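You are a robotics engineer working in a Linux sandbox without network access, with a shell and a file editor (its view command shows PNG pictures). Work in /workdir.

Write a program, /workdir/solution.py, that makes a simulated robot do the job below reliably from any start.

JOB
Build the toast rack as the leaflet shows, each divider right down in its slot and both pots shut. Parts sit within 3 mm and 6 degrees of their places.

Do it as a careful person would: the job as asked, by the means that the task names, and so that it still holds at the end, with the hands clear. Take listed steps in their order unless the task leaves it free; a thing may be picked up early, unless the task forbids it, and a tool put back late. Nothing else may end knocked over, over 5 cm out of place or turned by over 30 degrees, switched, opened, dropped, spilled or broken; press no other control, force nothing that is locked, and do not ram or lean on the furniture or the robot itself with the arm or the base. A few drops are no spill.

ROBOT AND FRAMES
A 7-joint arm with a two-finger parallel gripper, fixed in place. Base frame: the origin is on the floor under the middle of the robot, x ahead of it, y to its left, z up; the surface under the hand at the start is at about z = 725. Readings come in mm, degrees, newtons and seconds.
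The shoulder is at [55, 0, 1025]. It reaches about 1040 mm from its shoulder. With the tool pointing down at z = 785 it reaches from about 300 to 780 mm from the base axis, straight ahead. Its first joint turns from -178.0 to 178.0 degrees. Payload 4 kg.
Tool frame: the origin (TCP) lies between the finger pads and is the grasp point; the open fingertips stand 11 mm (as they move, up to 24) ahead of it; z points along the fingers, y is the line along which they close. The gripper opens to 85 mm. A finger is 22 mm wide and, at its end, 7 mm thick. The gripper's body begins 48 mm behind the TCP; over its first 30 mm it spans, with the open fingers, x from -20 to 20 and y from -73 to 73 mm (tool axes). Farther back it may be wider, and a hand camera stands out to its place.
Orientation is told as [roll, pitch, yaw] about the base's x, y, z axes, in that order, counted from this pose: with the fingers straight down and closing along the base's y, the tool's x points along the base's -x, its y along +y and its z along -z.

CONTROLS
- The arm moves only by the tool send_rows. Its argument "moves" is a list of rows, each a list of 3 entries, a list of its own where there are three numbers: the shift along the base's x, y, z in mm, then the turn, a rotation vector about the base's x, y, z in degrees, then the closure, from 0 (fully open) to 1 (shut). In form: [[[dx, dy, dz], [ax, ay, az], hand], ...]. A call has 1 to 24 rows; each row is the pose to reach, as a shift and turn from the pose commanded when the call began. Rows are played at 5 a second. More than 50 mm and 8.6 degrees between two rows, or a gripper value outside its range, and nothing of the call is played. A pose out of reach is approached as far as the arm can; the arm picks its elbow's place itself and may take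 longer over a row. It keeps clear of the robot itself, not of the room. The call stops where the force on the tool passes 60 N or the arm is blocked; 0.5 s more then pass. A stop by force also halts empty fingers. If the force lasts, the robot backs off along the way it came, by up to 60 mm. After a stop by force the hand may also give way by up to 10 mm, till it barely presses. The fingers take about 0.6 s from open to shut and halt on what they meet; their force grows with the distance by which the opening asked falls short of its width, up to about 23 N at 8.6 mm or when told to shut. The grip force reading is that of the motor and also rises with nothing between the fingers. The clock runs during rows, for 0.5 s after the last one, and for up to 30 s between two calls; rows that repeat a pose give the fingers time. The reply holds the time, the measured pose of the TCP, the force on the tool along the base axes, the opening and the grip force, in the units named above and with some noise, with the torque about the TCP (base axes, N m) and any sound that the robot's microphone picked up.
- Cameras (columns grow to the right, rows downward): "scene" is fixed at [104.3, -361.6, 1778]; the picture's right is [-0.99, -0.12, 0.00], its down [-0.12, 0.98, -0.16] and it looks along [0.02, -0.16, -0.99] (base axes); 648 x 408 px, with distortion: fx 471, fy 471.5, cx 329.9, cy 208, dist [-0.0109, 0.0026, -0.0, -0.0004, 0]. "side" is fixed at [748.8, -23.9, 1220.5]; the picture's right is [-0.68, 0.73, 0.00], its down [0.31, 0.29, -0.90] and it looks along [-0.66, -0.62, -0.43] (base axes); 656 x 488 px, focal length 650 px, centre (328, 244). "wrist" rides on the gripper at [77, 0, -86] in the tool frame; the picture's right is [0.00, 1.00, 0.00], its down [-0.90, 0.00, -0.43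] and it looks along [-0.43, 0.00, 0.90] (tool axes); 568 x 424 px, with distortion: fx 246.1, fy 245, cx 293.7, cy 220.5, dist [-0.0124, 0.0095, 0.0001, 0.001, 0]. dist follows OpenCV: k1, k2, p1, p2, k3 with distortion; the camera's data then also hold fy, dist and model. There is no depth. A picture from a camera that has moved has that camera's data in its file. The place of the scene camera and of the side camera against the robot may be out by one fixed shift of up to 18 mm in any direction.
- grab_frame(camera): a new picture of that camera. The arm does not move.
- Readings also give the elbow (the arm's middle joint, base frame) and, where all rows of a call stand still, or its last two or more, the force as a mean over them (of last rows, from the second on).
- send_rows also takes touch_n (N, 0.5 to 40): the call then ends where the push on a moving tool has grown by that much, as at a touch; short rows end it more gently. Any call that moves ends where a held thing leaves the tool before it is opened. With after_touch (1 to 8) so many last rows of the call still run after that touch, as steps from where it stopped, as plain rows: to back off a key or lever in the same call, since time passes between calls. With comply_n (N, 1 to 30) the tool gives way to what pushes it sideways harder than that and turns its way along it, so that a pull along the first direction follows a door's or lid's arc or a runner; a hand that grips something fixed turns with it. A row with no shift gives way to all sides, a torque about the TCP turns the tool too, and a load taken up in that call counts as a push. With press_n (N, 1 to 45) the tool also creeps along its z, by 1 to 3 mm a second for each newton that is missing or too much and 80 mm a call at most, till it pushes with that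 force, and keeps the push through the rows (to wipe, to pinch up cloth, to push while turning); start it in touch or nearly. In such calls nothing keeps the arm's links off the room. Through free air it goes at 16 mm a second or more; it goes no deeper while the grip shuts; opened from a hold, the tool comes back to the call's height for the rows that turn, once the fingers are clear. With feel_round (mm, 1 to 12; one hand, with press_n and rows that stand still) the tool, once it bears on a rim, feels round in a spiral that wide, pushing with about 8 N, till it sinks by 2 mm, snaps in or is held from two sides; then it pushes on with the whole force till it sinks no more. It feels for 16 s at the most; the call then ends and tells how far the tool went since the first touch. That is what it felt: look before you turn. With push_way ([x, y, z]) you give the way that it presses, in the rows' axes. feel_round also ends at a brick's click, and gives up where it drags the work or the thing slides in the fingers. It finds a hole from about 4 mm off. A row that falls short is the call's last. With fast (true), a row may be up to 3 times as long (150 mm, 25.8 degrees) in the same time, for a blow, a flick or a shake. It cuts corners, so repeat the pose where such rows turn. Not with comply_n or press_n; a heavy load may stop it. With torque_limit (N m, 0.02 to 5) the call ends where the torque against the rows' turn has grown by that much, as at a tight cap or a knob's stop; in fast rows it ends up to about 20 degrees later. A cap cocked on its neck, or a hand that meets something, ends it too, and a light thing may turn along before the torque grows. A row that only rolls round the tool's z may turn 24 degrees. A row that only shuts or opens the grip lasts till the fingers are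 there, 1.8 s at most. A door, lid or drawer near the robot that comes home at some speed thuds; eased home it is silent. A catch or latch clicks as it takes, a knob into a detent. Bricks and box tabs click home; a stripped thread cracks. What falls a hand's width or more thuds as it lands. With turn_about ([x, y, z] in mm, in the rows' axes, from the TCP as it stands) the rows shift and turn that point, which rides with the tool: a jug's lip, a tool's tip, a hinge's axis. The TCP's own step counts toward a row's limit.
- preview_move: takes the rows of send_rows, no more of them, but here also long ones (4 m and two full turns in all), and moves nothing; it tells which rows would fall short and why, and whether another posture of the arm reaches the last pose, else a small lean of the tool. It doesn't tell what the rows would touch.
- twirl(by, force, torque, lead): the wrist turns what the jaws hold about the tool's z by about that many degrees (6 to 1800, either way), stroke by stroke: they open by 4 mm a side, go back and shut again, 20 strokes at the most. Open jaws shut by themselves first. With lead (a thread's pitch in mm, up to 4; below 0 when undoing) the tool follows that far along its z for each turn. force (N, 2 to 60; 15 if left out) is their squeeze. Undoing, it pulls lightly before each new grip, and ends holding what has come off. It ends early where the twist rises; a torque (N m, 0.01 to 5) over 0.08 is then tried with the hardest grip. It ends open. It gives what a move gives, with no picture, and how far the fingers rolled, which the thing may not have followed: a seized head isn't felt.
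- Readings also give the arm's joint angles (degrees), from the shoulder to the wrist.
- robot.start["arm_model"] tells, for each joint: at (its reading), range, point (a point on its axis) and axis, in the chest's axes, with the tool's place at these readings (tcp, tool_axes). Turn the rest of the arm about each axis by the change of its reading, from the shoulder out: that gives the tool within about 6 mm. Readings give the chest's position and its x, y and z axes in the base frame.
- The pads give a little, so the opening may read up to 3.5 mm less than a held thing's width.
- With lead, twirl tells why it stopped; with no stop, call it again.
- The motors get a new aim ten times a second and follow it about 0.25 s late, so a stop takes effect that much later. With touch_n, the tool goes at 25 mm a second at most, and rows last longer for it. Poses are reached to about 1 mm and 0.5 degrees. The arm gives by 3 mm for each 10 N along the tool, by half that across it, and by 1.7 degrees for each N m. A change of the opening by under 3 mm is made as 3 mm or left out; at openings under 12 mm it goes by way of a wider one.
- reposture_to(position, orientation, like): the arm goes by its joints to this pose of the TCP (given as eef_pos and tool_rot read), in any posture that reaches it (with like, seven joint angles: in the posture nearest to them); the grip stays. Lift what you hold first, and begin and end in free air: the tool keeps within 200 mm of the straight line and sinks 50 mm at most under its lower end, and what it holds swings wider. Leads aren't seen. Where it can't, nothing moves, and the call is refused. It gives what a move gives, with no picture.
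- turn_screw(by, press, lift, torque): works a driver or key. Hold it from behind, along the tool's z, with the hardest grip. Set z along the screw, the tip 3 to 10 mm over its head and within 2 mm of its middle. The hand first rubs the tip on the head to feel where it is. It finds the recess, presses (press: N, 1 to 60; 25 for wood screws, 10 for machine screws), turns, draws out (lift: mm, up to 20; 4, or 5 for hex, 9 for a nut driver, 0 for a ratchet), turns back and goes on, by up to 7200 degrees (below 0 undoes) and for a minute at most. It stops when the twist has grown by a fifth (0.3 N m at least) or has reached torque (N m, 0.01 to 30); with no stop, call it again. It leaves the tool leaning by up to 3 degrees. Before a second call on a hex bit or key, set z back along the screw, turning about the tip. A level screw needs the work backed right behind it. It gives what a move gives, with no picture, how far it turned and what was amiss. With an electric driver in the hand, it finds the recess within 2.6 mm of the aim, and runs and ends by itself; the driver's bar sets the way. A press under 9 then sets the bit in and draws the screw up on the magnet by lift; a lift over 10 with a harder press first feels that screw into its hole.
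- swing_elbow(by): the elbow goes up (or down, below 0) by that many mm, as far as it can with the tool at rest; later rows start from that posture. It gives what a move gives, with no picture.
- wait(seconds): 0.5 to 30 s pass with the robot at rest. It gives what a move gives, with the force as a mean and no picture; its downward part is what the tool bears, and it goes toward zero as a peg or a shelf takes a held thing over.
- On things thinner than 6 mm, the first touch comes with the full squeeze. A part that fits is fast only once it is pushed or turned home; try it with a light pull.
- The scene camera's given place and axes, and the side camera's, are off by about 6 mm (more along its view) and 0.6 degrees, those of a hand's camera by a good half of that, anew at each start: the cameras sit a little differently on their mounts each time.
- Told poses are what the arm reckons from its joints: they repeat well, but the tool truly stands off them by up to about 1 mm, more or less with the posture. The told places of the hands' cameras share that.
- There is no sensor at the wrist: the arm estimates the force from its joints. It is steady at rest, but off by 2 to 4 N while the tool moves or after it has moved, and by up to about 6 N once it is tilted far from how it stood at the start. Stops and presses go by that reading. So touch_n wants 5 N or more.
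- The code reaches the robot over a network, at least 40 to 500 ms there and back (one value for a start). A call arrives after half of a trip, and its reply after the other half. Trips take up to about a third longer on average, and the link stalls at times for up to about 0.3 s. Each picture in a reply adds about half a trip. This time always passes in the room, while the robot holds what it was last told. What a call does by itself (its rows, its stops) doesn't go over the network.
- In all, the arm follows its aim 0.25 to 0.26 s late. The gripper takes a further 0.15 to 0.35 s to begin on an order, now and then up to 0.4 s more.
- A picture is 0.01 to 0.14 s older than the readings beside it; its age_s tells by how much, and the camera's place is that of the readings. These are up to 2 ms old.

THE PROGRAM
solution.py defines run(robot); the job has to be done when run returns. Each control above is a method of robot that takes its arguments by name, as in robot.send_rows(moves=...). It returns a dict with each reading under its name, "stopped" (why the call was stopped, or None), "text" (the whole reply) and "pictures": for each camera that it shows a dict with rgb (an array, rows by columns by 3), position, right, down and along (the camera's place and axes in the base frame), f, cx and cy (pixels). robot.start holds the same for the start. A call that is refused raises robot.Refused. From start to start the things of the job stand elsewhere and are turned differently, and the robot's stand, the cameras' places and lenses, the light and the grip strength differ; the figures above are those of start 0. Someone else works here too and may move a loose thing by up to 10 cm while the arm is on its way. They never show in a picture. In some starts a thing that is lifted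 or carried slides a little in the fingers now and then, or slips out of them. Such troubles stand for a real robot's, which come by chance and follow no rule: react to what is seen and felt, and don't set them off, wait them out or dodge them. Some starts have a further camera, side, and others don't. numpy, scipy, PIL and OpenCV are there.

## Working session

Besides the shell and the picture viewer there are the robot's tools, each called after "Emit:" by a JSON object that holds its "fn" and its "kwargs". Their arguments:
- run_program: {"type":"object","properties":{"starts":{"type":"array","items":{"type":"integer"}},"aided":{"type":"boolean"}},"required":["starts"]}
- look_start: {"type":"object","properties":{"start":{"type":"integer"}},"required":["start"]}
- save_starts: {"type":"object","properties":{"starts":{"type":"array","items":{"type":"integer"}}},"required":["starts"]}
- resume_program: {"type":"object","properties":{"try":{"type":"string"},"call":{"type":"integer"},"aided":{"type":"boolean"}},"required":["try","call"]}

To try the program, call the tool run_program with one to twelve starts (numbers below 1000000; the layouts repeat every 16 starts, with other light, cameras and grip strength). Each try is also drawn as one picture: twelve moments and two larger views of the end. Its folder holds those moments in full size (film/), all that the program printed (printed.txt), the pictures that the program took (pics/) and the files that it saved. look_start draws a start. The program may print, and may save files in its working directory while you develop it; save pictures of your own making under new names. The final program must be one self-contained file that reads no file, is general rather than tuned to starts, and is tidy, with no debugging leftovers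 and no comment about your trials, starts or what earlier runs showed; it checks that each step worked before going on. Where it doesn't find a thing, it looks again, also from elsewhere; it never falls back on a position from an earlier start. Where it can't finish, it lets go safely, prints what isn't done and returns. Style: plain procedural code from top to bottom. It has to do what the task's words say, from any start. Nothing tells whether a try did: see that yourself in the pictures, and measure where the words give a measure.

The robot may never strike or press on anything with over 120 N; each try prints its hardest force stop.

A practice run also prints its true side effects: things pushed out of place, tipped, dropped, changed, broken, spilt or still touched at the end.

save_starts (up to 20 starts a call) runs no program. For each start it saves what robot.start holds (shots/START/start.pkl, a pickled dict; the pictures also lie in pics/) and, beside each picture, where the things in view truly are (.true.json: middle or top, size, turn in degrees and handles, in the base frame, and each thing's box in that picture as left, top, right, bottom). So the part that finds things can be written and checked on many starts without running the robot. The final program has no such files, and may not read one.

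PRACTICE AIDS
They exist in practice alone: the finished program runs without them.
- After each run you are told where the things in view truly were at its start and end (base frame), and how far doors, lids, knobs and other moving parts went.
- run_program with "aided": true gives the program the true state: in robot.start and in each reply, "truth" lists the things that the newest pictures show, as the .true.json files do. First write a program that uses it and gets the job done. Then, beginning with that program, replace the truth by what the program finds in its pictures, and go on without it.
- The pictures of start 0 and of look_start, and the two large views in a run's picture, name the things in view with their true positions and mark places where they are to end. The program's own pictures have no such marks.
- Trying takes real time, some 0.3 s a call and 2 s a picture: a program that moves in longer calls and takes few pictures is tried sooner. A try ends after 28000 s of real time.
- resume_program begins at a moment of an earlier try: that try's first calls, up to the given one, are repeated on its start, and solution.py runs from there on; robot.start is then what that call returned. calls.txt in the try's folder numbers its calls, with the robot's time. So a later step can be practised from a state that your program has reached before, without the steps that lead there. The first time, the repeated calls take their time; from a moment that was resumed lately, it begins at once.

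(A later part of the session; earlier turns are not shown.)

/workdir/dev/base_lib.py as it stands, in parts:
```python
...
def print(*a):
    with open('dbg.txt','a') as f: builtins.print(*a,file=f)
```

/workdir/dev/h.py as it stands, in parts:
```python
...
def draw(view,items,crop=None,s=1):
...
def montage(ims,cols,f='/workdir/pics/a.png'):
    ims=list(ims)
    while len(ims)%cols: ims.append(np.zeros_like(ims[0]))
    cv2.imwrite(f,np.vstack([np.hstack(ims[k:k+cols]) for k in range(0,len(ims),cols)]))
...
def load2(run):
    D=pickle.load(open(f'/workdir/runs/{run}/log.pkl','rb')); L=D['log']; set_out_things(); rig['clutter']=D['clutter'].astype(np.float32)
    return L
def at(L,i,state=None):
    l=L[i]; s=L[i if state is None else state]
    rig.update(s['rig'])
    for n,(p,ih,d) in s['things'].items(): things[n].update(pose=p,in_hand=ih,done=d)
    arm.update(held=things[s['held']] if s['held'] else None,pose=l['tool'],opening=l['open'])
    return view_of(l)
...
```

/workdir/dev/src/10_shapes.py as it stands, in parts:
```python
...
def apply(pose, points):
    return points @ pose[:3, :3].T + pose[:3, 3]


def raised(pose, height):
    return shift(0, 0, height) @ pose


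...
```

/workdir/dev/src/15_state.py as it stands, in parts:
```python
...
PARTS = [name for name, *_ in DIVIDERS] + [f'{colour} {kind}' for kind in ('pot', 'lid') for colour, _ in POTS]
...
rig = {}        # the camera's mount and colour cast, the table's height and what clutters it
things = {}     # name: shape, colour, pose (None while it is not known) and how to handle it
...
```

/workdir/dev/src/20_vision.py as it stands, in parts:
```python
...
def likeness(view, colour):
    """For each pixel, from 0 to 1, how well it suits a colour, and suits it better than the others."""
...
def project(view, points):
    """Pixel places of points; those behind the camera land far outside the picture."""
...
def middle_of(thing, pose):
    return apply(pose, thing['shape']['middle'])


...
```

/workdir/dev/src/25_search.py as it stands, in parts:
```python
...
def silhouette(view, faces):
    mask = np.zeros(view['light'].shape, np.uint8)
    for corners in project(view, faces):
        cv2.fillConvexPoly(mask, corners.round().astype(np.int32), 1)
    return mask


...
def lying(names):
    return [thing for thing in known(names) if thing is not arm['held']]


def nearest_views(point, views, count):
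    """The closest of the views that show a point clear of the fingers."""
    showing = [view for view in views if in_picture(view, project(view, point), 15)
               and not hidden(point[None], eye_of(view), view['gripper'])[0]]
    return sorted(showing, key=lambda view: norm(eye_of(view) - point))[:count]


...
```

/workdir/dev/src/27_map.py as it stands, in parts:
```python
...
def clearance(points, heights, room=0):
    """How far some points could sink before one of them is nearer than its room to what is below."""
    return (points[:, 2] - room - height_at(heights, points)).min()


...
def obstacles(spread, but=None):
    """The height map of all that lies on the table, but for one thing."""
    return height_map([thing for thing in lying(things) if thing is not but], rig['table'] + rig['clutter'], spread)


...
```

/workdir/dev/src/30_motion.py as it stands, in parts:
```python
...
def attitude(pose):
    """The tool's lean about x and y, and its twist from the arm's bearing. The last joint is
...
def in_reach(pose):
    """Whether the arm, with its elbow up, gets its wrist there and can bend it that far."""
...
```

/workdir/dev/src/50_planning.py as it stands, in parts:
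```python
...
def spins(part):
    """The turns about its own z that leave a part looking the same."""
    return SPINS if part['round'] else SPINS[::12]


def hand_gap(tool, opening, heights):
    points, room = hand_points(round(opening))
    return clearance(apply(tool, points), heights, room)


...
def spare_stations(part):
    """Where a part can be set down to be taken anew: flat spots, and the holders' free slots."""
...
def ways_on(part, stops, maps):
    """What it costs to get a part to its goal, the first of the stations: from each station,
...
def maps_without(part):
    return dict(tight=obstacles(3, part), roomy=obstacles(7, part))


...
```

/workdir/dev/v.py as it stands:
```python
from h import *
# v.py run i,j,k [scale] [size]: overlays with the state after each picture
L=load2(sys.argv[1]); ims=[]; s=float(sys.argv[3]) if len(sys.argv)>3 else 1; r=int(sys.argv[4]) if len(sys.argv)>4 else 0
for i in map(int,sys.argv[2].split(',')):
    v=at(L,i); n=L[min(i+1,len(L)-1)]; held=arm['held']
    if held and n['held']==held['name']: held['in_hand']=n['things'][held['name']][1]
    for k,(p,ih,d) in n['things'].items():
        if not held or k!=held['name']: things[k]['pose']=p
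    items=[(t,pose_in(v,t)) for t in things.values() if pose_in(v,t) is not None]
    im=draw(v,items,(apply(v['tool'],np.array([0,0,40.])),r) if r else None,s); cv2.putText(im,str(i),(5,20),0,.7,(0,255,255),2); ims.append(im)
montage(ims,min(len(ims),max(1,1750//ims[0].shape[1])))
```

```bash
cd /workdir/dev; python sm.py 014 | cut -c1-1500
```

```text
014_start0  |8:H HALT(drop) CHAOS ABANDON0.0 ;10 i.69 L-0.1 |23:LTD L-0.3 |27:RTD L-0.5 |31:LMD CHAOS ABANDON0.0 ;33 i.73 UNW ;42 i.67 ;46 i.76 UNW ;49 i.73 UNW ;52 i.73 UNW ;55 i.69 ;59 i.68 SPARE L10.1 L2.5 |68:RMD CHAOS ABANDON0.0 ;70 i.85 |79:LLD s SPARE L1.1 ;85 i.9 L-3.9 |92:RLD L-0.0 |97:YP i.82 L0.9 |104:RP i.78 HALT(drop) ABANDON0.0 ;109 i.78 ;119 i.04 i.73 L0.1 |130:YL i.77 L2.1 |137:RL i.75 L2.0 real 1460 cpu 151
014_start3  |8:H CHAOS ABANDON0.0 ;10 HALT(drop) UNW i.8 |19:LTD CHAOS ABANDON0.0 ;21 i.85 UNW ;30 i.84 UNW ;33 i.84 UNW ;36 i.84 UNW ;39 i.85 UNW ;42 i.87 UNW ;45 i.85 UNW ;48 i.87 UNW |51:RTD L-0.2 |55:LMD ABANDON0.0 ;58 HALT(drop) UNW i.86 |67:RMD L-0.5 |71:LLD L0.5 |76:RLD L-0.4 |80:YP i.79 L13.2 L13.3 L13.1 L12.8 L13.3 L13.0 L12.9 L13.2 L13.4 L13.5 L13.4 ABANDON45.6 ;108 i.75 L13.0 L13.1 L13.2 L13.0 L13.3 L12.9 L13.1 L13.0 L13.1 L12.9 L13.0 ABANDON45.2 ;141 i.75 L13.4 L13.4 L13.3 L13.2 L13.4 L13.5 L13.6 L13.3 L13.2 L13.3 L13.5 ABANDON45.6 ;178 i.75 L13.7 L14.0 L13.9 L13.9 L13.9 L13.8 L14.0 L13.7 L13.8 L13.9 L13.7 ABANDON45.2 ;213 i.74 CHAOS ABANDON0.0 ;224 i.88 ;234 i.04 i.87 L13.6 L13.6 L13.7 L13.6 L13.3 L13.4 L13.6 L13.4 L13.4 L13.4 L13.8 ABANDON45.2 ;267 i.76 L13.3 L13.3 L13.6 L13.3 L13.2 L13.0 L13.6 L13.1 L13.2 L13.2 L13.2 ABANDON45.2 ;301 i.75 L13.0 L12.8 L13.0 L12.9 L12.7 L13.2 s L16.1 L16.4 L16.3 L16.3 L16.5 ABANDON45.2 |335:RP i.78 L0.4 |342:RL i.74 L2.2 |352:LTD i.82 SPARE L-0.1 ;357 i.92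 SPARE L0.5 ;363 i.84 s L0.4 |370:YP i.76 L1.7 |383:YL i.82 L2.3 real 3993 cpu 406
014_start6  |8:H L-0.5 |12:LTD CHAOS ABANDON0.0 ;14 i.3 i.33 i.0 i.79 SPARE L1.2 ;40 i.68 UNW ;43 i.69 UNW ;46 i.67 UNW ;49 i.69 UNW ;52 i.69 UNW ;55 i.67 UNW ;58 i.69 UNW |61:RTD CHAOS ABANDON0.0 ;63 i.81 ;73 i.8 UNW ;76 i.77 UNW ;79 i.78 UNW ;82 i.77 UNW ;85 i.79 UNW ;88 i.77 UNW ;91 i.76 UNW |94:LMD L-0.2 |98:RMD L-0.3 ;102 i.77 |105:LLD CHAOS ABANDON0.0 ;107 i.85 SPARE L9.0 SPARE s L1.5 ;122 HALT(short) HALT(short) UNW i.9 L0.0 |129:RLD L-0.1 |133:YP i.78 L0.6 |140:RP i.74 L0.1 |147:YL i.79 L1.6 |154:RL i.73 L-1.7 |165:LTD i.68 UNW ;168 i.67 UNW ;171 i.71 UNW ;174 i.66 UNW ;177 i.68 UNW ;180 i.68 UNW ;183 i.67 UNW ;186 i.71 UNW ;189 i.67 UNW |192:RTD i.78 s L10.8 s L-1.5 |205:LTD i.69 UNW ;208 i.69 UNW ;211 i.66 UNW ;214 i.68 UNW ;217 i.68 UNW ;220 i.69 UNW ;223 i.68 UNW ;226 i.69 UNW ;229 i.68 UNW real 2056 cpu 273
014_start7  |8:H L-0.2 |12:LTD L0.4 ;18 i.79 |21:RTD L0.3 |25:LMD CHAOS ABANDON0.0 ;27 i.84 L0.3 |41:RMD L0.4 |45:LLD L0.4 |49:RLD L0.4 |54:YP i.77 CHAOS ABANDON0.0 ;59 i.74 L1.0 |72:RP i.75 L0.7 |79:YL i.78 ;83 i.03 i.79 L2.0 |93:RL i.82 CHAOS ABANDON0.0 ;98 i.75 L1.2 real 1144 cpu 108
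014_start8  |8:H L0.2 |12:LTD CHAOS ABANDON0.0 ;14 i.74 L0.4 |27:RTD CHAOS ABANDON0.0 ;29 i.3 i.52 i.4 i.34 UNW ;47 i.52 i.76 s L-0.1 ;63 i.72 |66:LMD s L-6.6 |70:RMD L-3.9 |74:LLD L-0.3 |78:RLD s L0.5 ;85 i.78 L0.6 |93:YP i.8 ;97 i.04 i.77 L1.6 |107:RP i.67 L0.6 |114:YL i.77 L2.4 |122:RL i.78 CHAOS ABANDON0.0 ;127 i.76 L2.1 real 1395 cpu 148
014_start9  |8:H L8.4 L0.2 |14:LTD L0.1 |18:RTD CHAOS ABANDON0.0 ;20 i.37 i.44 i.27 i.3 i.34 i.0 i.29 i.4 i.42 ;60 i.43 i.25 i.49 i.38 i.0 i.29 i.84 SPARE s s L10.9 SPARE s L3.3 ;98 i.71 L0.3 |105:LMD L0.7 |110:RMD L0.2 |114:LLD s L0.8 |118:RLD CHAOS ABANDON0.0 ;120 i.85 L0.6 |133:YP i.82 CHAOS ABANDON0.0 ;138 i.71 L0.1 |151:RP i.84 L-0.1 |158:YL i.87 L2.2 |165:RL i.74 L2.3 real 1515 cpu 153
014_start10  |8:H L0.2 |12:LTD s L-0.9 |17:RTD L-0.3 |21:LMD L0.3 |25:RMD CHAOS ABANDON0.0 ;27 i.82 SPARE L0.4 ;38 i.87 SPARE L0.4 ;45 i.76 L0.4 |52:LLD CHAOS ABANDON0.0 ;54 MOVED? i.73 |63:RLD L0.5 |67:YP i.8 CHAOS ABANDON0.0 ;72 i.77 L0.9 |85:RP i.66 L0.0 |92:YL i.76 s L2.1 |99:RL i.73 L1.6 real 1212 cpu 134
014_start13  |8:H L-0.0 |12:LTD CHAOS ABANDON0.0 ;14 i.77 UNW ;23 i.79 UNW ;26 i.8 UNW ;29 i.78 UNW ;32 i.79 UNW ;35 i.77 UNW ;38 i.79 UNW ;41 i.78 UNW |44:RTD s L1.2 |48:LMD L-0.5 |53:RMD CHAOS ABANDON0.0 ;55 i.82 UNW ;64 i.81 UNW ;67 i.81 UNW ;70 i.8 UNW ;73 i.8 UNW ;76 i.8 SPARE s L1.4 ;81 i.92 L0.4 |88:LLD s L-3.6 |94:RLD CHAOS ABANDON0.0 ;96 i.82 |105:YP i.8 L0.8 |112:RP i.83 L0.7 |119:YL i.78 L2.9 ;126 i.8 L1.5 |134:RL i.81 L1.9 |144:LTD i.77 UNW ;147 i.78 UNW ;150 i.77 UNW ;153 i.78 UNW ;156 i.78 UNW ;159 i.78 UNW ;162 i.76 UNW ;165 i.76 UNW ;168 i.79 UNW ;174 i.79 UNW ;177 i.78 UNW ;180 i.77 UNW ;183 i.78 UNW ;186 i.78 UNW ;189 i.76 UNW ;192 i.77 UNW ;195 i.79 UNW ;198 i.78 UNW real 1854 cpu 238
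```

```bash
cd /workdir; awk -F'[][]' '$2>=39 && $2<=80 || $2>=143' runs/014_start0/dbg.txt | cut -c1-220 | grep -v 'confirm .*board\|confirm base\|unwound'
```

```text
[39]    search left medium divider [-121.6 -713.2  770.6] [-117.6 -720.3  761.2] [ 0. -0. -1.] 0.7897269125297762
[42]    inspect left medium divider [-117.5 -720.3  762. ] [-0.  0. -1.] 0.73 <[ 0.5 -0.3  1. ] t180:180>
[42]    grasps left medium divider False 0 []
[42]    grasps left medium divider True 0 []
[42] -- left medium divider False
[45]    inspect left medium divider [-118.2 -720.1  762.2] [-0.  0.  1.] 0.67 <[-0.2 -0.1  1.2] t3:180>
[45]    grasps left medium divider False 2 [ 2.2 11.2]
[45]    grasp 2.2 26 [ -8.    3.3 150.4] 77.4
[46]    confirm left medium divider [-1.1  0.1  0. ] [ 0.7 -0.2 -0.3] 0.52 <[0.5 0.2 1.2] t3:180>
[46]    gripped 53.7 57.4 [-0.3  0.  -0.7]
[46] -- left medium divider False
[49]    inspect left medium divider [-119.3 -719.3  761.2] [ 0.  0. -1.] 0.76 <[-0.3 -0.3  0.2] t180:180>
[49]    grasps left medium divider False 0 []
[49]    grasps left medium divider True 0 []
[49] -- left medium divider False
[52]    inspect left medium divider [-119.1 -719.1  761.6] [-0.  0. -1.] 0.73 <[-0.1 -0.1  0.6] t180:180>
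[52]    grasps left medium divider False 0 []
[52]    grasps left medium divider True 0 []
[52] -- left medium divider False
[55]    inspect left medium divider [-119.  -719.1  761.7] [ 0.  0. -1.] 0.73 <[ 0.  -0.1  0.7] t180:180>
[55]    grasps left medium divider False 0 []
[55]    grasps left medium divider True 0 []
[55] -- left medium divider False
[58]    inspect left medium divider [-119.8 -718.6  762.2] [-0.  0.  1.] 0.69 <[-0.8  0.4  1.2] t3:180>
[58]    grasps left medium divider False 2 [ 4.2 11.2]
[58]    grasp 4.2 26 [ -7.9   3.8 150.3] 77.4
[59]    confirm left medium divider [-0.3  0.6 -0.1] [ 0.2  0.  -0.2] 0.41 <[-0.2  0.1  1.2] t3:180>
[59]    gripped 53.7 57.4 [-0.2  0.  -0.1]
[59] -- left medium divider False
[62]    inspect left medium divider [-120.5 -718.   762.2] [-0.1  0.1  1. ] 0.68 <[-0.5  0.   1.2] t6:180>
[62]    grasps left medium divider False 2 [ 6.2 11.3]
[62]    grasps left medium divider True 23 [ 6.2  8.7  9.6 10.3]
[62]    grasp 6.2 26 [ -9.8   1.6 150.2] 77.4
[63]    confirm left medium divider [-0.8 -0.1 -0.1] [ 0.4 -0.3 -0.7] 0.52 <[-0.2  0.5  1.2] t6:180>
[63]    gripped 54.1 57.4 [ 0.3  0.  -0.3]
[63]    place 8.6 purple board [48.  70.  11.5] [0. 0. 1.] [ -0.1   8.  118.3]
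[64]    grip 0.44 0.54 69 79 [0.1 0.  0.1] [-0.5 -0.4  0.4] | [-2.1  0.1  3.1] [-2.8  4.6 -0.4] <[ 0.7 -1.   1.9] t1:174> <[-0.1  0.3 -1.1] t5:174>
[65]    grip 0.54 0.54 82 82 [-2.1  0.2  3.1] [-3.   4.7 -0.3] | [-1.7  0.2  2.6] [-3.7  4.6 -0.5] <[-0.2 -0.1 -0.9] t0:175> <[-0.5  0.4 -0.4] t1:175>
[65]    halt 655.4 stopped in row 7: the force on the tool changed by as much a [-0.8  0.6 20.1] [-0.7, -0.4, 1.1] 
[65]    lowered 10.1 [-0.8  0.6] 54.1
[65]    place 0.5 base [-50.   36.5   8.5] [0. 0. 1.] [ -3.7  -2.4 174.3]
[66]    grip 0.5 0.55 20 25 [-2.1  0.2  3.1] [-2.9  3.8 -0.4] | [-0.8  0.   1.4] [-1.9 -1.2 -0.1] <[-0.6 -0.1 -1.4] t1:173> <[0.2 1.1 0.4] t6:173>
[67]    grip 0.57 0.69 50 53 [-0.9  0.   1.4] [-2.1 -1.3  0.1] | [-2.5  0.3  9.1] [-2.1  0.6 -0.5] <[-0.3  0.6  0.9] t0:176> <[-0.5 -0.  -6.9] t2:176>
[67]    halt 679.6 stopped in row 8: the force on the tool changed by as much a [-0.1 -0.4 12.5] [-1.2, 0.5, 2.2] 
[67]    lowered 2.5 [-0.1 -0.4] 54.1
[68]    home 0.69 25 16 <[-0.2  0.2 -7.5] t1:177> <[-0.4  0.5 -8.1] t1:177>
[68] -- right medium divider True
[68]    grasps right medium divider False 19 [3.6 3.8 6.6 7.6]
[68]    grasp 3.6 28 [  1.6 -23.9 246.1] 77.4
[69]    confirm right medium divider [-0.4  0.  -0. ] [ 0.  -0.3  0. ] 0.83 <[-0.7 -0.4 -0.3] t0:0>
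[69]    gripped 57.1 57.4 [0.2 0.  0.1]
[69]    place 0.6 base [50.  36.5  8.5] [0. 0. 1.] [-23.7   3.8 173.7]
[69]    chaos right medium divider 18 20 [  26.2 -552.3  900.1]
[70]    abandon right medium divider 0.0
[70] -- right medium divider False
[79]    inspect right medium divider [  27.  -556.9  769.6] [-0.  0.  1.] 0.85 <[0.  0.1 0.6] t0:0>
[79] -- left low divider True
[79]    grasps left low divider False 2 [1.9 2.1]
[79]    grasp 1.9 25 [  0.    0.  110.9] 77.4
[80]    confirm left low divider [-0.1  0.1  0.1] [-0.   0.5 -0. ] 0.78 <[ 0.4  0.1 -0.5] t0:0>
[80]    gripped 57.1 57.4 [ 0.1  0.  -0.9]
[80]    place 1.7 base [-75.   36.5   8.5] [0. 0. 1.] [  0.   -0.  174.5]
[143]    grip 0.53 0.58 26 29 [-0.   0.   0.2] [-0.   0.4  0. ] | [-3.6  0.   5.3] [ 0.   2.8 -0.1] <[-0.  -0.6  2.4] t0:0> <[-0.2  2.  -2.7] t2:0>
[143]    halt 1375.8 stopped in row 9: the force on the tool changed by as much a [-0.1  0.1 12. ] [-1.7, 1.2, 2.4] 
[143]    lowered 2.0 [-0.1  0.1] 15.6
[144]    home 0.59 42 44 <[-0.3  0.5  0.5] t0:0> <[-0.4  0.9  0.2] t0:0>
[147]    confirm handle [ 0.2 -0.2  0.4] [-0.2  0.1 -0.1] 0.72 <[-0.1  0.   0.2] t0:0>
[147]    confirm left tall divider [ 0.2 -0.1  0. ] [ 0.2  0.  -0.5] 0.72 <[0.4 0.1 0.1] t0:0>
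[147]    confirm right tall divider [1.3 0.5 0.2] [ 0.4  0.3 -0.1] 0.76 <[-0.5  0.   0.3] t1:0>
[147]    confirm left medium divider [-0.9 -0.   0.3] [ 1.3 -0.3 -0.2] 0.59 <[-0.4 -2.6 -7.2] t2:176>
[147]    confirm right medium divider [ 1.4 -0.1 -0.1] [ 0.7 -0.   0.2] 0.81 <[-0.1  0.5  0.7] t0:0>
[147]    confirm left low divider [0.5 0.2 0.4] [-0.2 -0.1  0.1] 0.8 <[-0.2 -0.1  0.4] t0:0>
[147]    confirm right low divider [-0.8 -0.   0.1] [-0.9  0.2  0.2] 0.77 <[-0.2 -1.2  0.3] t1:0>
[147]    confirm yellow pot [-0.2 -0.3  0.6] [-0.1 -0.1 -0. ] 0.8 <[ 0.5 -0.8  1. ] t0:0>
[147]    confirm red pot [-0.4 -1.5  0.3] [ 0.1  0.  -0. ] 0.83 <[1.1 0.  0.8] t0:0>
[147]    confirm yellow lid [0.3 0.4 0.4] [-0.1  0.2 -0. ] 0.72 <[-0.3 -0.7  1.4] t0:0>
[147]    confirm red lid [-0.1  1.   0.2] [-0.4  0.1  0. ] 0.65 <[-0.2 -0.2  0.9] t0:0>
[147] real 1460 cpu 151
```

```bash
cd /workdir/dev; python v.py 014_start0 58,63,67,68,69,146 1
```

```text
(no output)
```

View /workdir/pics/a.png

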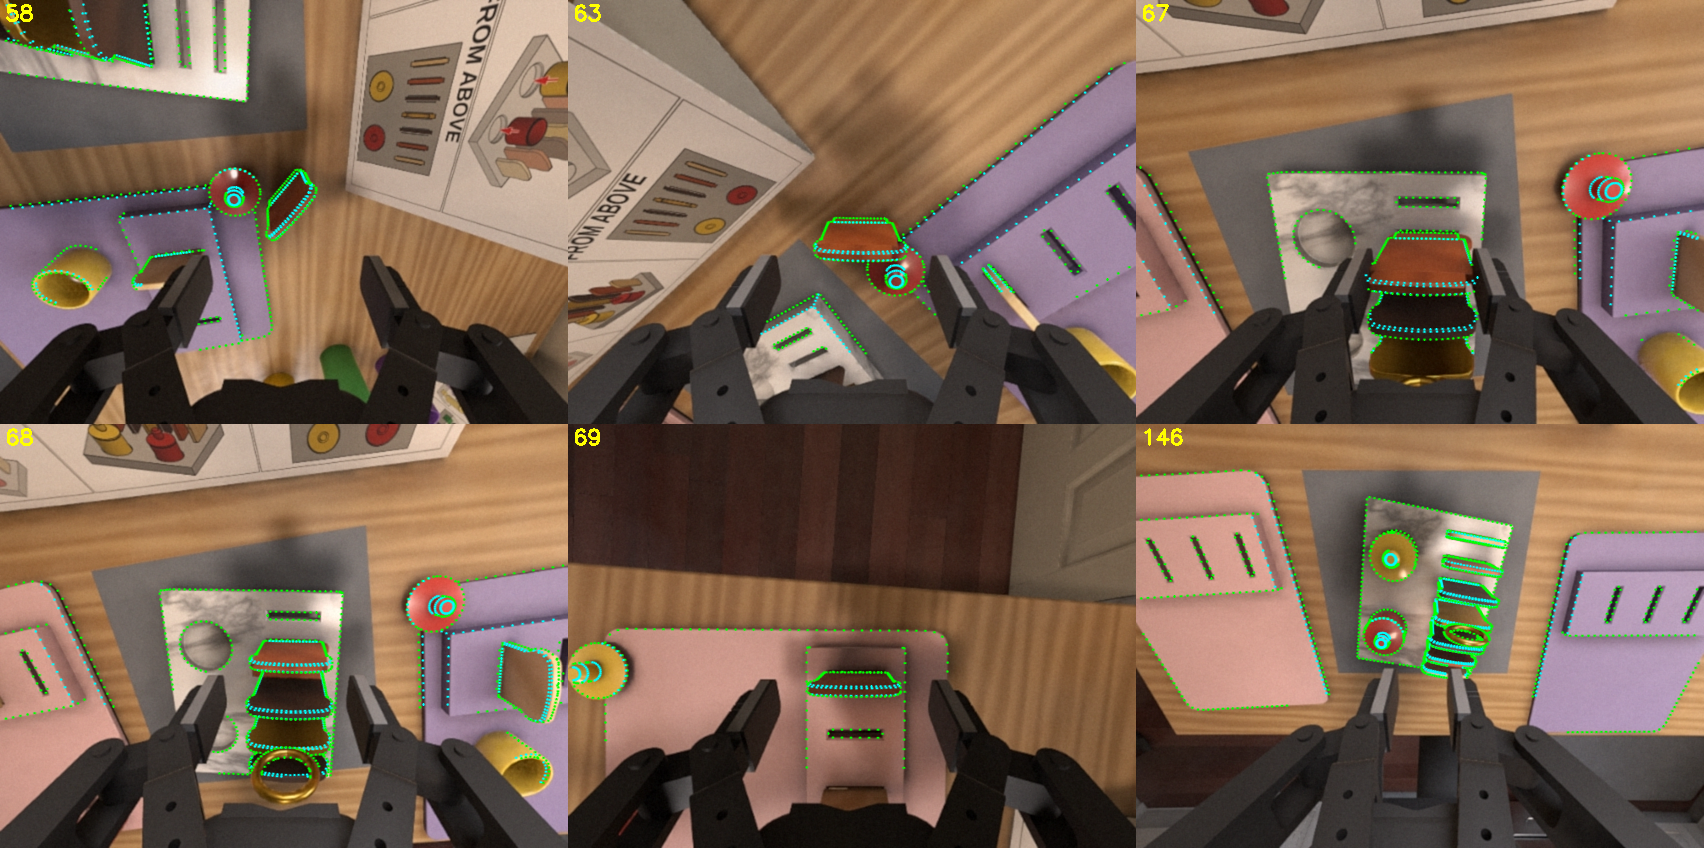

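```bash
cd /workdir/dev; cat > z4.py <<'E'
from h import *
ims=[]
for a in sys.argv[1:]:
    run,i=a.split(':'); i=int(i); L=load2('014_start'+run if len(run)<3 else run); v=at(L,i,min(i+2,len(L)-1))
    im=draw(v,[(t,t['pose']) for t in lying(PARTS)]); cv2.putText(im,a,(5,20),0,.7,(0,255,255),2); ims.append(im)
montage(ims,3)
E
python z4.py 3:32 6:42 6:75 13:25 13:66 8:46 9:28 6:22 8:37; cd ..; for s in 3:30 6:40 6:76 13:23 13:64; do awk -F'[][]' -v a=${s#*:} '$2>=a && $2<=a+3' runs/014_start${s%:*}/dbg.txt | cut -c1-250 | head -7; done
```

```text
[30]    inspect left tall divider [  85.1 -598.5  747.8] [-1.  -0.2 -0. ] 0.85 <[ 0.1  0.5 -0.2] t91:90>
[30]    grasps left tall divider False 0 []
[30]    grasps left tall divider True 0 []
[30]    unwound [  23.8 -449.2 1025.2]
[30] -- left tall divider False
[33]    inspect left tall divider [  84.8 -598.5  747.9] [-1.  -0.2 -0. ] 0.84 <[-0.2  0.5 -0.1] t91:90>
[33]    grasps left tall divider False 0 []
[40]    grip 0.81 0.83 225 228 [0.4 0.  0.6] [-0.5 -0.6  0.1] | [ 0.5 -0.1  0.9] [-0.7 -1.1  0.1] <[-0.3  0.2  0.3] t89:89> <[-0.3  0.2 -0.1] t89:89>
[40]    halt 372.4 stopped in row 18: the force on the tool changed by as much  [-0.2  0.3 11.2] [2.0, -1.3, 0.8] 
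[40]    lowered 1.2 [-0.2  0.3] 56.8
[40] -- left tall divider False
[43]    inspect left tall divider [-219.8 -515.6  737.4] [-0.  1. -0.] 0.68 <[-0.8  0.4  1.4] t91:90>
[43]    grasps left tall divider False 0 []
[43]    grasps left tall divider True 0 []
[76]    inspect right tall divider [ 254.3 -539.2  736.5] [ 0.6  0.8 -0. ] 0.8 <[ 0.3 -0.2  0.5] t90:90>
[76]    grasps right tall divider False 0 []
[76]    grasps right tall divider True 0 []
[76]    unwound [  83.4 -449.1 1025.1]
[76] -- right tall divider False
[79]    inspect right tall divider [ 254.1 -539.4  736.7] [ 0.6  0.8 -0. ] 0.77 <[ 0.1 -0.4  0.7] t90:90>
[79]    grasps right tall divider False 0 []
[23]    inspect left tall divider [ 176.  -677.5  732.5] [-0.8  0.6 -0. ] 0.77 <[-1.  -0.5 -0.5] t90:90>
[23]    grasps left tall divider False 0 []
[23]    grasps left tall divider True 0 []
[23]    unwound [  41.7 -449.7 1025.7]
[23] -- left tall divider False
[26]    inspect left tall divider [ 175.9 -677.6  732.6] [-0.8  0.6 -0. ] 0.79 <[-1.1 -0.6 -0.4] t90:90>
[26]    grasps left tall divider False 0 []
[64]    inspect right medium divider [ -69.4 -612.4  739.3] [-0.7  0.7 -0.2] 0.82 <[-0.4 -0.4  0.3] t103:102>
[64]    grasps right medium divider False 0 []
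[64]    grasps right medium divider True 0 []
[64]    unwound [  41.5 -449.4 1024.2]
[64] -- right medium divider False
[67]    inspect right medium divider [ -69.2 -612.4  739.6] [-0.7  0.7 -0.2] 0.81 <[-0.2 -0.4  0.6] t103:102>
[67]    grasps right medium divider False 0 []
```

View /workdir/pics/a.png

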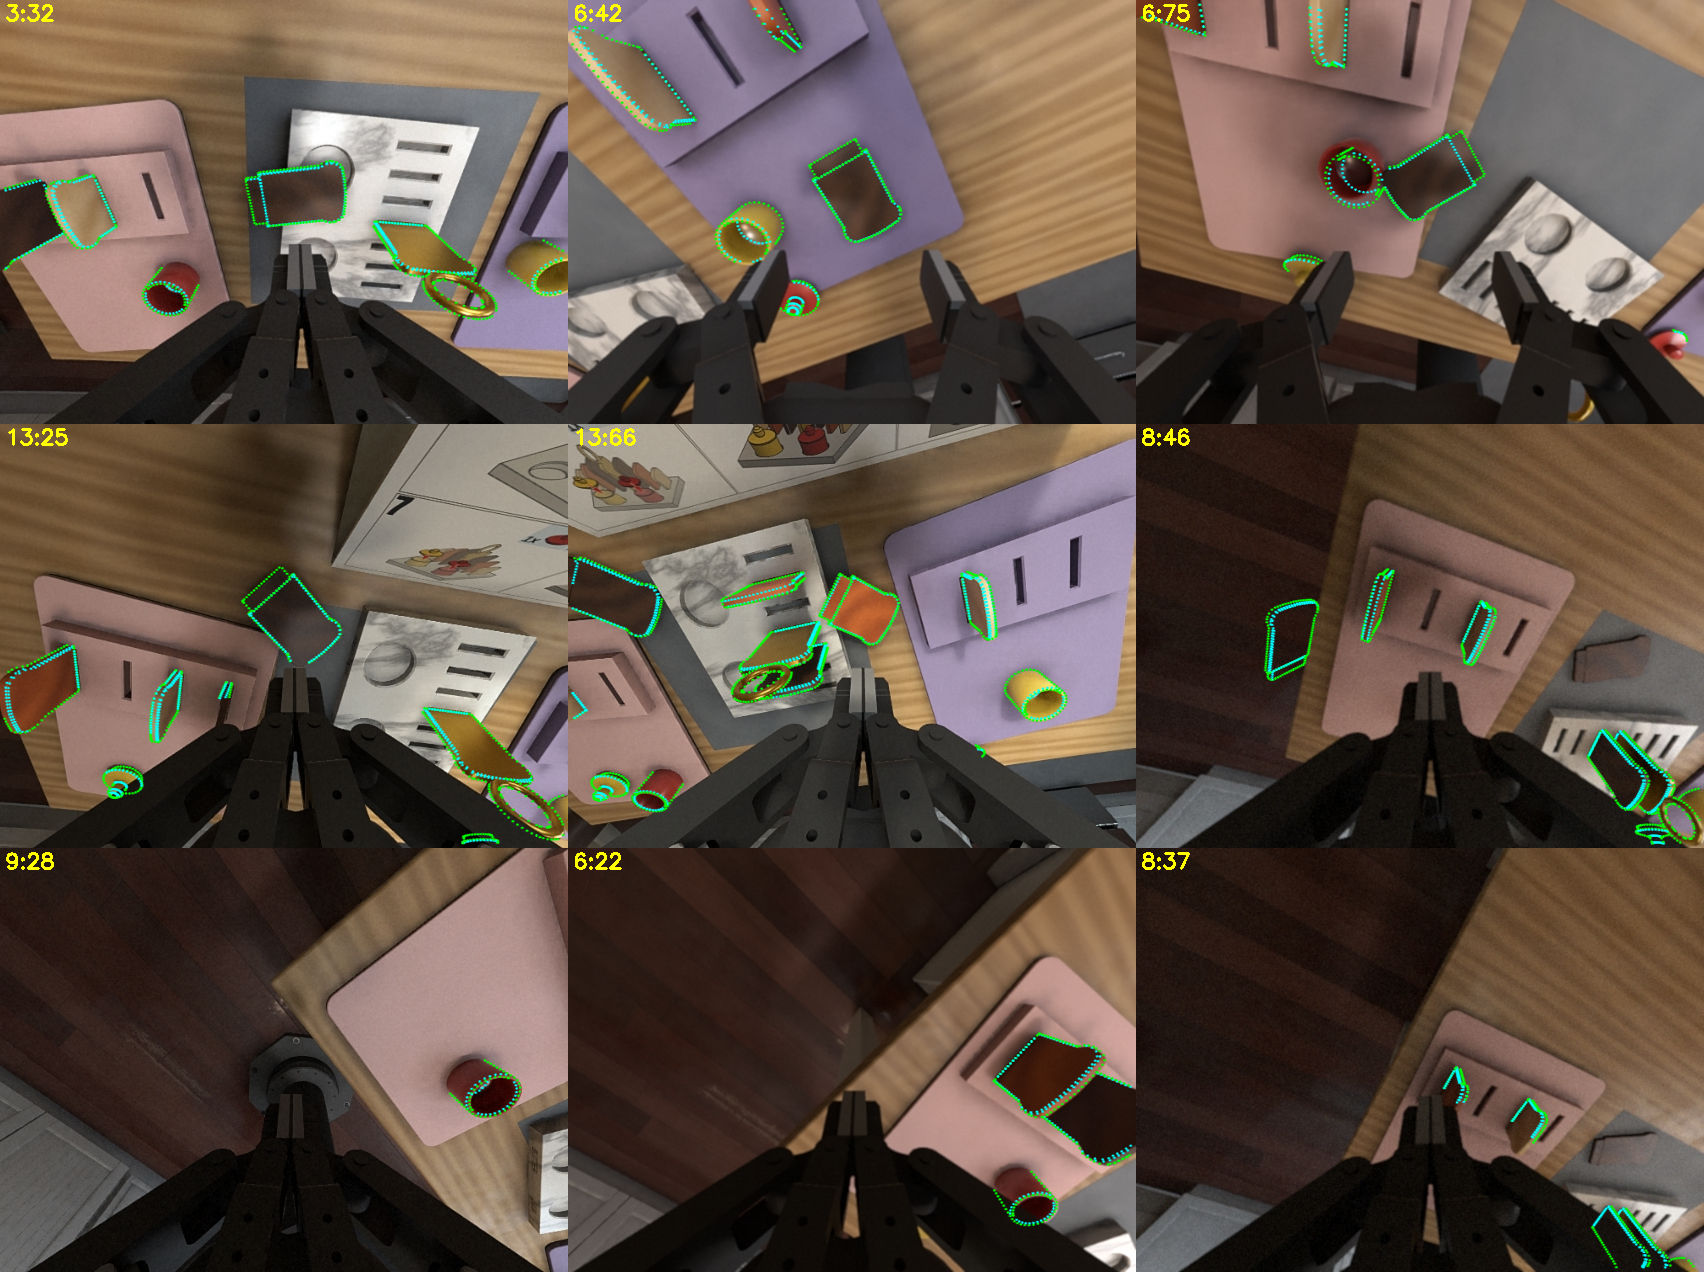

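```bash
cd /workdir/dev; cat > t11.py <<'E'
from h import *
# planner debug: t11.py run:index:part
def passable(e): return True
import h; h.passable=passable
for a in sys.argv[1:]:
    run,i,n=a.split(':'); i=int(i); L=load2('014_start'+run if len(run)<3 else run); v=at(L,i); p=things[PARTS[int(n)]]
    maps=maps_without(p); t0=time.time(); stops=[p['goal']]+spare_stations(p); fs,fg=ways_on(p,stops,maps)
    print(a,p['name'],middle_of(p,p['pose']),'clear',clearance(apply(p['pose'],p['shape']['skin']),obstacles(1,p)),round(time.time()-t0,1),'s; stations',np.round(fs))
    wp=obstacles(3)
    for k,g in enumerate(p['grasps']):
        for spin in spins(p):
            tool=p['pose']@spin@inv(g['in_hand'])
            if tool[2,2]>-0.45: continue
            print('   ',k,np.round(attitude(tool)),'reach',in_reach(tool),in_reach(raised(tool,90)),'gap',np.round([hand_gap(tool,g['width']+x,maps['tight']) for x in (0,10)],1),np.round([hand_gap(tool,g['width']+x,wp) for x in (10,14,20)],1),'on',round(fg[k],1))
E
python t11.py 3:31:1 6:44:1 13:24:1 | cut -c1-200
```

```text
3:31:1 left tall divider [  85.06 -598.46  747.78] clear -1.1669709066130736 1.4 s; stations [ 0. 23. 32. 32. 32. 32. 25. 22. 22. 22. 22. 22. 22. 23. 24. 32. 32. 32. 23. 22. 22. 22. 22. 22. 32.  8.  8
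    0 [ -2.  -1. 279.] reach True True gap [-16.6 -14.3] [-14.3 -13.1 -11.2] on inf
    1 [  1. -16. 279.] reach True True gap [-54.3 -54.3] [-54.3 -54.3 -54.3] on inf
    2 [  3. -31. 280.] reach True True gap [-73.2 -73.2] [-73.2 -73.2 -73.2] on 13.2
    3 [  6. -46. 280.] reach True True gap [-89.3 -88.9] [-88.9 -88.3 -88.3] on 10.5
    4 [  8. -55. 280.] reach True True gap [-100.6 -100. ] [-100.  -100.  -100.6] on 9.6
    12 [  8. -55. 100.] reach True True gap [-100.6 -100. ] [-100.  -100.  -100.6] on 12.7
    13 [  6. -46. 100.] reach True True gap [-89.3 -88.9] [-88.9 -88.3 -88.3] on 13.9
    14 [  3. -31. 100.] reach True True gap [-73.2 -73.2] [-73.2 -73.2 -73.2] on 13.7
    15 [  1. -16.  99.] reach True True gap [-54.3 -54.3] [-54.3 -54.3 -54.3] on inf
    16 [-2. -1. 99.] reach True True gap [-16.6 -14.3] [-14.3 -13.1 -11.2] on inf
    17 [ -2.  -1. 279.] reach True True gap [-10.6  -8.3] [-8.3 -7.1 -5.2] on inf
    18 [  1. -16. 279.] reach True True gap [-50.2 -50.2] [-50.2 -50.2 -50.2] on inf
    19 [  3. -31. 280.] reach True True gap [-67.3 -67.3] [-67.3 -67.3 -67.3] on 13.7
    20 [  6. -46. 280.] reach True True gap [-88.1 -89. ] [-89.  -88.3 -88.8] on 11.0
    21 [  8. -55. 281.] reach True True gap [-100.1  -99.9] [ -99.9  -99.6 -100.5] on 10.1
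    29 [  8. -55. 101.] reach True True gap [-100.1  -99.9] [ -99.9  -99.6 -100.5] on 13.4
    30 [  6. -46. 100.] reach True True gap [-88.1 -89. ] [-89.  -88.3 -88.8] on 14.2
    31 [  3. -31. 100.] reach True True gap [-67.3 -67.3] [-67.3 -67.3 -67.3] on 14.0
    32 [  1. -16.  99.] reach True True gap [-50.2 -50.2] [-50.2 -50.2 -50.2] on inf
    33 [-2. -1. 99.] reach True True gap [-10.6  -8.3] [-8.3 -7.1 -5.2] on inf
    36 [ -8.  38. 273.] reach True True gap [-20.3 -20.3] [-20.3 -20.3 -20.3] on inf
    37 [ -5.  19. 274.] reach True True gap [-7.6 -5.7] [-5.7 -4.8 -3.2] on inf
    38 [ -2.  -1. 274.] reach True True gap [-7.7 -5.6] [-5.6 -4.6 -2.9] on inf
    39 [-2. -1. 94.] reach True True gap [-7.7 -5.6] [-5.6 -4.6 -2.9] on inf
    40 [-5. 19. 94.] reach True True gap [-7.6 -5.7] [-5.7 -4.8 -3.2] on inf
    41 [-8. 38. 93.] reach True True gap [-9.4 -7.8] [-7.8 -7.1 -5.8] on inf
    44 [-5. 19. 97.] reach True True gap [-0.1  1.8] [1.8 2.8 4.4] on 24.2
    45 [-2. -1. 97.] reach True True gap [-0.4  1.7] [1.7 2.7 4.4] on 23.8
    46 [  2. -21.  98.] reach True True gap [-24.2 -24.2] [-24.2 -24.2 -24.2] on 24.2
    47 [  4. -36.  98.] reach True True gap [-60.3 -60.3] [-60.3 -60.3 -60.3] on 13.8
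    48 [  6. -46.  99.] reach True True gap [-74.3 -74.3] [-74.3 -74.3 -74.3] on 14.1
    49 [  8. -55. 100.] reach True True gap [-86.3 -86.3] [-86.3 -86.3 -86.3] on 14.7
    50 [  4. -36. 100.] reach True True gap [-59.7 -59.7] [-59.7 -59.7 -59.7] on 15.6
    51 [  6. -46. 100.] reach True True gap [-74. -75.] [-75.  -74.7 -75.8] on 15.8
    52 [  8. -55. 101.] reach True True gap [-88.8 -88.7] [-88.7 -89.2 -89.1] on 16.3
    53 [ -5.  19. 277.] reach True True gap [-0.1  1.8] [1.8 2.8 4.4] on 24.1
    54 [ -2.  -1. 277.] reach True True gap [-0.4  1.7] [1.7 2.7 4.4] on 23.7
    55 [  2. -21. 278.] reach True True gap [-24.2 -24.2] [-24.2 -24.2 -24.2] on 24.1
    56 [  4. -36. 278.] reach True True gap [-60.3 -60.3] [-60.3 -60.3 -60.3] on 25.1
    57 [  6. -46. 279.] reach True True gap [-74.3 -74.3] [-74.3 -74.3 -74.3] on 12.0
    58 [  8. -55. 280.] reach True True gap [-86.3 -86.3] [-86.3 -86.3 -86.3] on 11.1
    59 [  4. -36. 280.] reach True True gap [-59.7 -59.7] [-59.7 -59.7 -59.7] on 26.6
    60 [  6. -46. 280.] reach True True gap [-74. -75.] [-75.  -74.7 -75.8] on 13.5
    61 [  8. -55. 281.] reach True True gap [-88.8 -88.7] [-88.7 -89.2 -89.1] on 12.6
6:44:1 left tall divider [-219.76 -515.61  737.45] clear -1.871359374178951 1.3 s; stations [ 0. 15. 24. 24. 24. 24. 14. 14. 24. 15. 14. 14. 14. 14. 14. 24. 24. 24. 24. 15. 14. 14. 14. 14. 24.  8.  8.
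    0 [ -1.  -6. 210.] reach True True gap [-18. -16.] [-18.7 -15.  -13.3] on inf
    1 [-16.  -6. 209.] reach True True gap [-20.1 -18.2] [-20.6 -17.2 -15.6] on inf
    2 [-32.  -5. 208.] reach True True gap [-20.8 -19.1] [-22.  -18.3 -16.9] on 12.3
    3 [-47.  -5. 207.] reach True True gap [-20.  -18.8] [-21.9 -18.2 -17.1] on 10.6
    4 [-57.  -4. 207.] reach True True gap [-18.7 -17.9] [-18.4 -17.4 -16.6] on 9.7
    12 [-57.  -4.  27.] reach True True gap [-37.9 -37.9] [-37.9 -37.9 -37.9] on 12.8
    13 [-47.  -5.  27.] reach True True gap [-20.  -18.8] [-21.9 -18.2 -17.1] on 14.0
    14 [-32.  -5.  28.] reach True True gap [-20.8 -19.1] [-22.  -18.3 -16.9] on 13.8
    15 [-16.  -6.  29.] reach True True gap [-20.1 -18.2] [-20.6 -17.2 -15.6] on inf
    16 [-1. -6. 30.] reach True True gap [-18. -16.] [-18.7 -15.  -13.3] on inf
    17 [ -1.  -6. 210.] reach True True gap [-12. -10.] [-10.   -9.   -7.3] on inf
    18 [-16.  -6. 209.] reach True True gap [-14.3 -12.4] [-12.4 -11.5  -9.9] on inf
    19 [-32.  -5. 208.] reach True True gap [-15.7 -14. ] [-16.6 -13.2 -11.8] on 4.6
    20 [-47.  -5. 208.] reach True True gap [-15.9 -14.7] [-17.6 -14.1 -13. ] on 3.9
    21 [-57.  -4. 207.] reach True True gap [-15.5 -14.6] [-17.7 -14.1 -13.3] on 3.0
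    29 [-57.  -4.  27.] reach True True gap [-34.6 -34.6] [-34.6 -34.6 -34.6] on 6.3
    30 [-47.  -5.  28.] reach True True gap [-15.9 -14.7] [-17.6 -14.1 -13. ] on 7.0
    31 [-32.  -5.  28.] reach True True gap [-15.7 -14. ] [-16.6 -13.2 -11.8] on 5.8
    32 [-16.  -6.  29.] reach True True gap [-14.3 -12.4] [-12.4 -11.5  -9.9] on inf
    33 [-1. -6. 30.] reach True True gap [-12. -10.] [-10.   -9.   -7.3] on inf
    36 [ 39.  -5. 209.] reach False False gap [-71. -71.] [-71. -71. -71.] on inf
    37 [ 19.  -5. 208.] reach True True gap [-26.6 -26.6] [-26.6 -26.6 -26.6] on inf
    38 [ -1.  -6. 207.] reach True True gap [-8.3 -6.6] [-6.6 -5.8 -4.3] on inf
    39 [-1. -6. 27.] reach True True gap [-8.3 -6.6] [-6.6 -5.8 -4.3] on inf
    40 [19. -5. 28.] reach True True gap [-12.1 -12.1] [-12.1 -12.1 -12.1] on inf
    41 [39. -5. 29.] reach False False gap [-50.2 -50.2] [-50.2 -50.2 -50.2] on inf
    44 [19. -5. 30.] reach True True gap [-1.   0.6] [0.6 1.4 2.8] on 16.1
    45 [-1. -6. 29.] reach True True gap [-1.4  0.3] [0.3 1.2 2.6] on 15.6
    46 [-21.  -6.  28.] reach True True gap [-1.2  0.3] [0.3 1.1 2.5] on 16.1
    47 [-37.  -5.  28.] reach True True gap [-1.2  0. ] [0.  0.7 1.8] on 5.7
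    48 [-47.  -5.  27.] reach True True gap [-1.2 -0.2] [-0.2  0.3  1.2] on 6.0
    49 [-57.  -4.  27.] reach True True gap [-20. -20.] [-20. -20. -20.] on 6.5
    50 [-37.  -5.  28.] reach True True gap [-2.  -0.4] [-0.4  0.3  1.6] on 7.4
    51 [-47.  -5.  28.] reach True True gap [-1.9 -0.7] [-0.7 -0.1  1. ] on 7.7
    52 [-57.  -4.  27.] reach True True gap [-21.1 -21.1] [-21.1 -21.1 -21.1] on 8.1
    53 [ 19.  -5. 210.] reach True True gap [-11.6 -11.6] [-11.6 -11.6 -11.6] on 16.0
    54 [ -1.  -6. 209.] reach True True gap [-1.4  0.3] [0.3 1.2 2.6] on 15.6
    55 [-21.  -6. 208.] reach True True gap [-1.2  0.3] [0.3 1.1 2.5] on 16.0
    56 [-37.  -5. 208.] reach True True gap [-1.2  0. ] [0.  0.7 1.8] on 4.9
    57 [-47.  -5. 207.] reach True True gap [-1.2 -0.2] [-0.2  0.3  1.2] on 3.8
    58 [-57.  -4. 207.] reach True True gap [-1.2 -0.5] [-0.5 -0.1  0.5] on 2.9
    59 [-37.  -5. 208.] reach True True gap [-2.  -0.4] [-0.4  0.3  1.6] on 6.4
    60 [-47.  -5. 208.] reach True True gap [-1.9 -0.7] [-0.7 -0.1  1. ] on 5.3
    61 [-57.  -4. 207.] reach True True gap [-1.9 -1. ] [-1.  -0.6  0.2] on 4.4
13:24:1 left tall divider [ 176.01 -677.46  732.47] clear -0.31217067201760074 0.9 s; stations [ 0. 34. 33. 33. 33. 33. 34. 24. 24. 33. 33. 26. 33. 34. inf inf 33. 33. 35. 24. 24. 25. inf 33. 25.  8. 
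    0 [  8.  -7. 221.] reach True True gap [-36.1 -66.2] [-66.2 -77.4 -75.9] on inf
    1 [ -2. -18. 220.] reach True True gap [-25.8 -24.3] [-24.3 -23.6 -26.1] on inf
    2 [-12. -29. 219.] reach True True gap [-29.  -27.8] [-27.8 -27.1 -25.9] on inf
    3 [-23. -40. 217.] reach True True gap [-69.8 -69.8] [-69.8 -69.8 -69.8] on 12.2
    4 [-30. -47. 216.] reach True True gap [-100.2 -100.2] [-100.2 -100.2 -100.2] on 11.3
    12 [-30. -47.  36.] reach True True gap [-100.2 -100.2] [-100.2 -100.2 -100.2] on 12.7
    13 [-23. -40.  37.] reach True True gap [-83.8 -83.8] [-83.8 -83.8 -83.8] on 13.9
    14 [-12. -29.  39.] reach True True gap [-60.5 -60.5] [-60.5 -60.5 -60.5] on 13.7
    15 [ -2. -18.  40.] reach True True gap [-25.8 -24.3] [-24.3 -23.6 -26.1] on inf
    16 [ 8. -7. 41.] reach True True gap [-36.1 -66.2] [-66.2 -77.4 -75.9] on inf
    17 [  8.  -7. 221.] reach True True gap [-36.4 -66.3] [-66.3 -71.5 -70. ] on inf
    18 [ -2. -18. 220.] reach True True gap [-20.1 -18.6] [-18.6 -17.9 -24.9] on inf
    19 [-12. -29. 219.] reach True True gap [-23.9 -22.7] [-22.7 -22.  -23.3] on inf
    20 [-23. -40. 217.] reach True True gap [-68.2 -68.2] [-68.2 -68.2 -68.2] on 12.7
    21 [-30. -47. 216.] reach True True gap [-97.3 -97.3] [-97.3 -97.3 -97.3] on 11.8
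    29 [-30. -47.  36.] reach True True gap [-97.3 -97.3] [-97.3 -97.3 -97.3] on 13.4
    30 [-23. -40.  37.] reach True True gap [-76.9 -76.9] [-76.9 -76.9 -76.9] on 14.2
    31 [-12. -29.  39.] reach True True gap [-55.3 -55.3] [-55.3 -55.3 -55.3] on 13.9
    32 [ -2. -18.  40.] reach True True gap [-20.1 -18.6] [-18.6 -17.9 -24.9] on inf
    33 [ 8. -7. 41.] reach True True gap [-36.4 -66.3] [-66.3 -71.5 -70. ] on inf
    36 [ 32.  25. 222.] reach False False gap [-73.  -72.2] [-72.2 -75.3 -81.5] on inf
    37 [ 20.   9. 220.] reach False False gap [-74.1 -72.9] [-72.9 -74.1 -78.8] on inf
    38 [  8.  -7. 219.] reach False False gap [-71.4 -70.1] [-70.1 -69.4 -69.8] on inf
    39 [ 8. -7. 39.] reach False False gap [-71.4 -70.1] [-70.1 -69.4 -69.8] on inf
    40 [20.  9. 40.] reach False False gap [-74.1 -72.9] [-72.9 -74.1 -78.8] on inf
    41 [32. 25. 42.] reach False False gap [-73.  -72.2] [-72.2 -75.3 -81.5] on inf
    44 [20.  9. 42.] reach False False gap [-68.9 -67.8] [-67.8 -67.1 -70.3] on 25.9
    45 [ 8. -7. 40.] reach False False gap [-63.7 -62.4] [-62.4 -61.7 -60.5] on 25.4
    46 [ -6. -22.  39.] reach True True gap [-55.8 -56.5] [-56.5 -57.8 -56.7] on 25.8
    47 [-16. -33.  38.] reach True True gap [-54.1 -54.1] [-54.1 -54.1 -54.1] on 14.5
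    48 [-23. -40.  37.] reach True True gap [-76.7 -76.7] [-76.7 -76.7 -76.7] on 14.1
    49 [-30. -47.  36.] reach True True gap [-89.9 -89.9] [-89.9 -89.9 -89.9] on 14.7
    50 [-16. -33.  38.] reach True True gap [-50.3 -50.3] [-50.3 -50.3 -50.3] on 15.6
    51 [-23. -40.  38.] reach True True gap [-65.6 -65.6] [-65.6 -65.6 -65.6] on 15.8
    52 [-30. -47.  37.] reach True True gap [-81.2 -81.2] [-81.2 -81.2 -81.2] on 16.2
    53 [ 20.   9. 222.] reach False False gap [-68.9 -67.8] [-67.8 -67.1 -70.3] on 25.9
    54 [  8.  -7. 220.] reach False False gap [-63.7 -62.4] [-62.4 -61.7 -60.5] on 25.4
    55 [ -6. -22. 219.] reach True True gap [-55.8 -56.5] [-56.5 -57.8 -56.7] on 25.9
    56 [-16. -33. 218.] reach True True gap [-0.6 -1.3] [ -1.3  -5.2 -51.3] on 26.8
    57 [-23. -40. 217.] reach True True gap [-42.6 -42.6] [-42.6 -42.6 -42.6] on 14.7
    58 [-30. -47. 216.] reach True True gap [-81.2 -81.2] [-81.2 -81.2 -81.2] on 12.8
    59 [-16. -33. 218.] reach True True gap [-11.5 -11.1] [-11.1 -11.1 -11.8] on 17.4
    60 [-23. -40. 218.] reach True True gap [-55. -55.] [-55. -55. -55.] on 15.2
    61 [-30. -47. 217.] reach True True gap [-81.2 -81.2] [-81.2 -81.2 -81.2] on 14.3
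```

```bash
cd /workdir/dev; cat > z5.py <<'E'
from h import *
ims=[]
for run,I,fin,n in (('8',range(30,36),54,2),('9',range(21,27),88,2),('6',range(15,21),37,1)):
    L=load2('014_start'+run); 
    for j in range(I[0]+8,len(L)):
        if L[j]['held']==PARTS[n]: break
    pose=L[j-1]['things'][PARTS[n]][0]; V=[at(L,i) for i in I]; p=things[PARTS[n]]; c=middle_of(p,pose); row=[]
    print(run,j,c,pose[:3,0],rig['cast'])
    for v in nearest_views(c,V,4):
        u=project(v,c); m=cv2.erode(silhouette(v,apply(pose,p['shape']['faces'])),np.ones((5,5)))>0
        if m.any(): print('   ',np.median(v['tint'][m],0)-rig['cast'],np.median(v['light'][m]).round(2),likeness(v,'walnut')[m].mean().round(2))
        row.append(draw(v,[],(c,400),3))
    while len(row)<4: row.append(np.zeros_like(row[0]))
    ims+=row
montage(ims,4)
E
python z5.py
```

```text
8 61 [ 445.1  -394.69  729.77] [-0.02  0.02  1.  ] [0.06 0.07]
    [0.26 0.18] -0.91 0.87
    [0.22 0.13] -0.73 0.93
    [0.17 0.08] -0.28 0.35
    [0.18 0.07] -0.39 0.55
9 95 [ 147.08 -501.65  762.43] [-0.01 -1.   -0.  ] [0.   0.02]
    [0.28 0.18] -0.93 0.86
    [0.24 0.1 ] -0.75 0.82
    [0.29 0.12] -0.91 0.78
    [0.18 0.07] -0.55 0.68
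6 40 [ 223.55 -468.04  744.55] [-0.16 -0.01 -0.99] [0.05 0.04]
    [0.18 0.09] -0.5 0.81
    [0.33 0.23] -0.93 0.94
    [0.38 0.29] -1.0 0.75
    [-0.05 -0.07] -0.65 0.08
```

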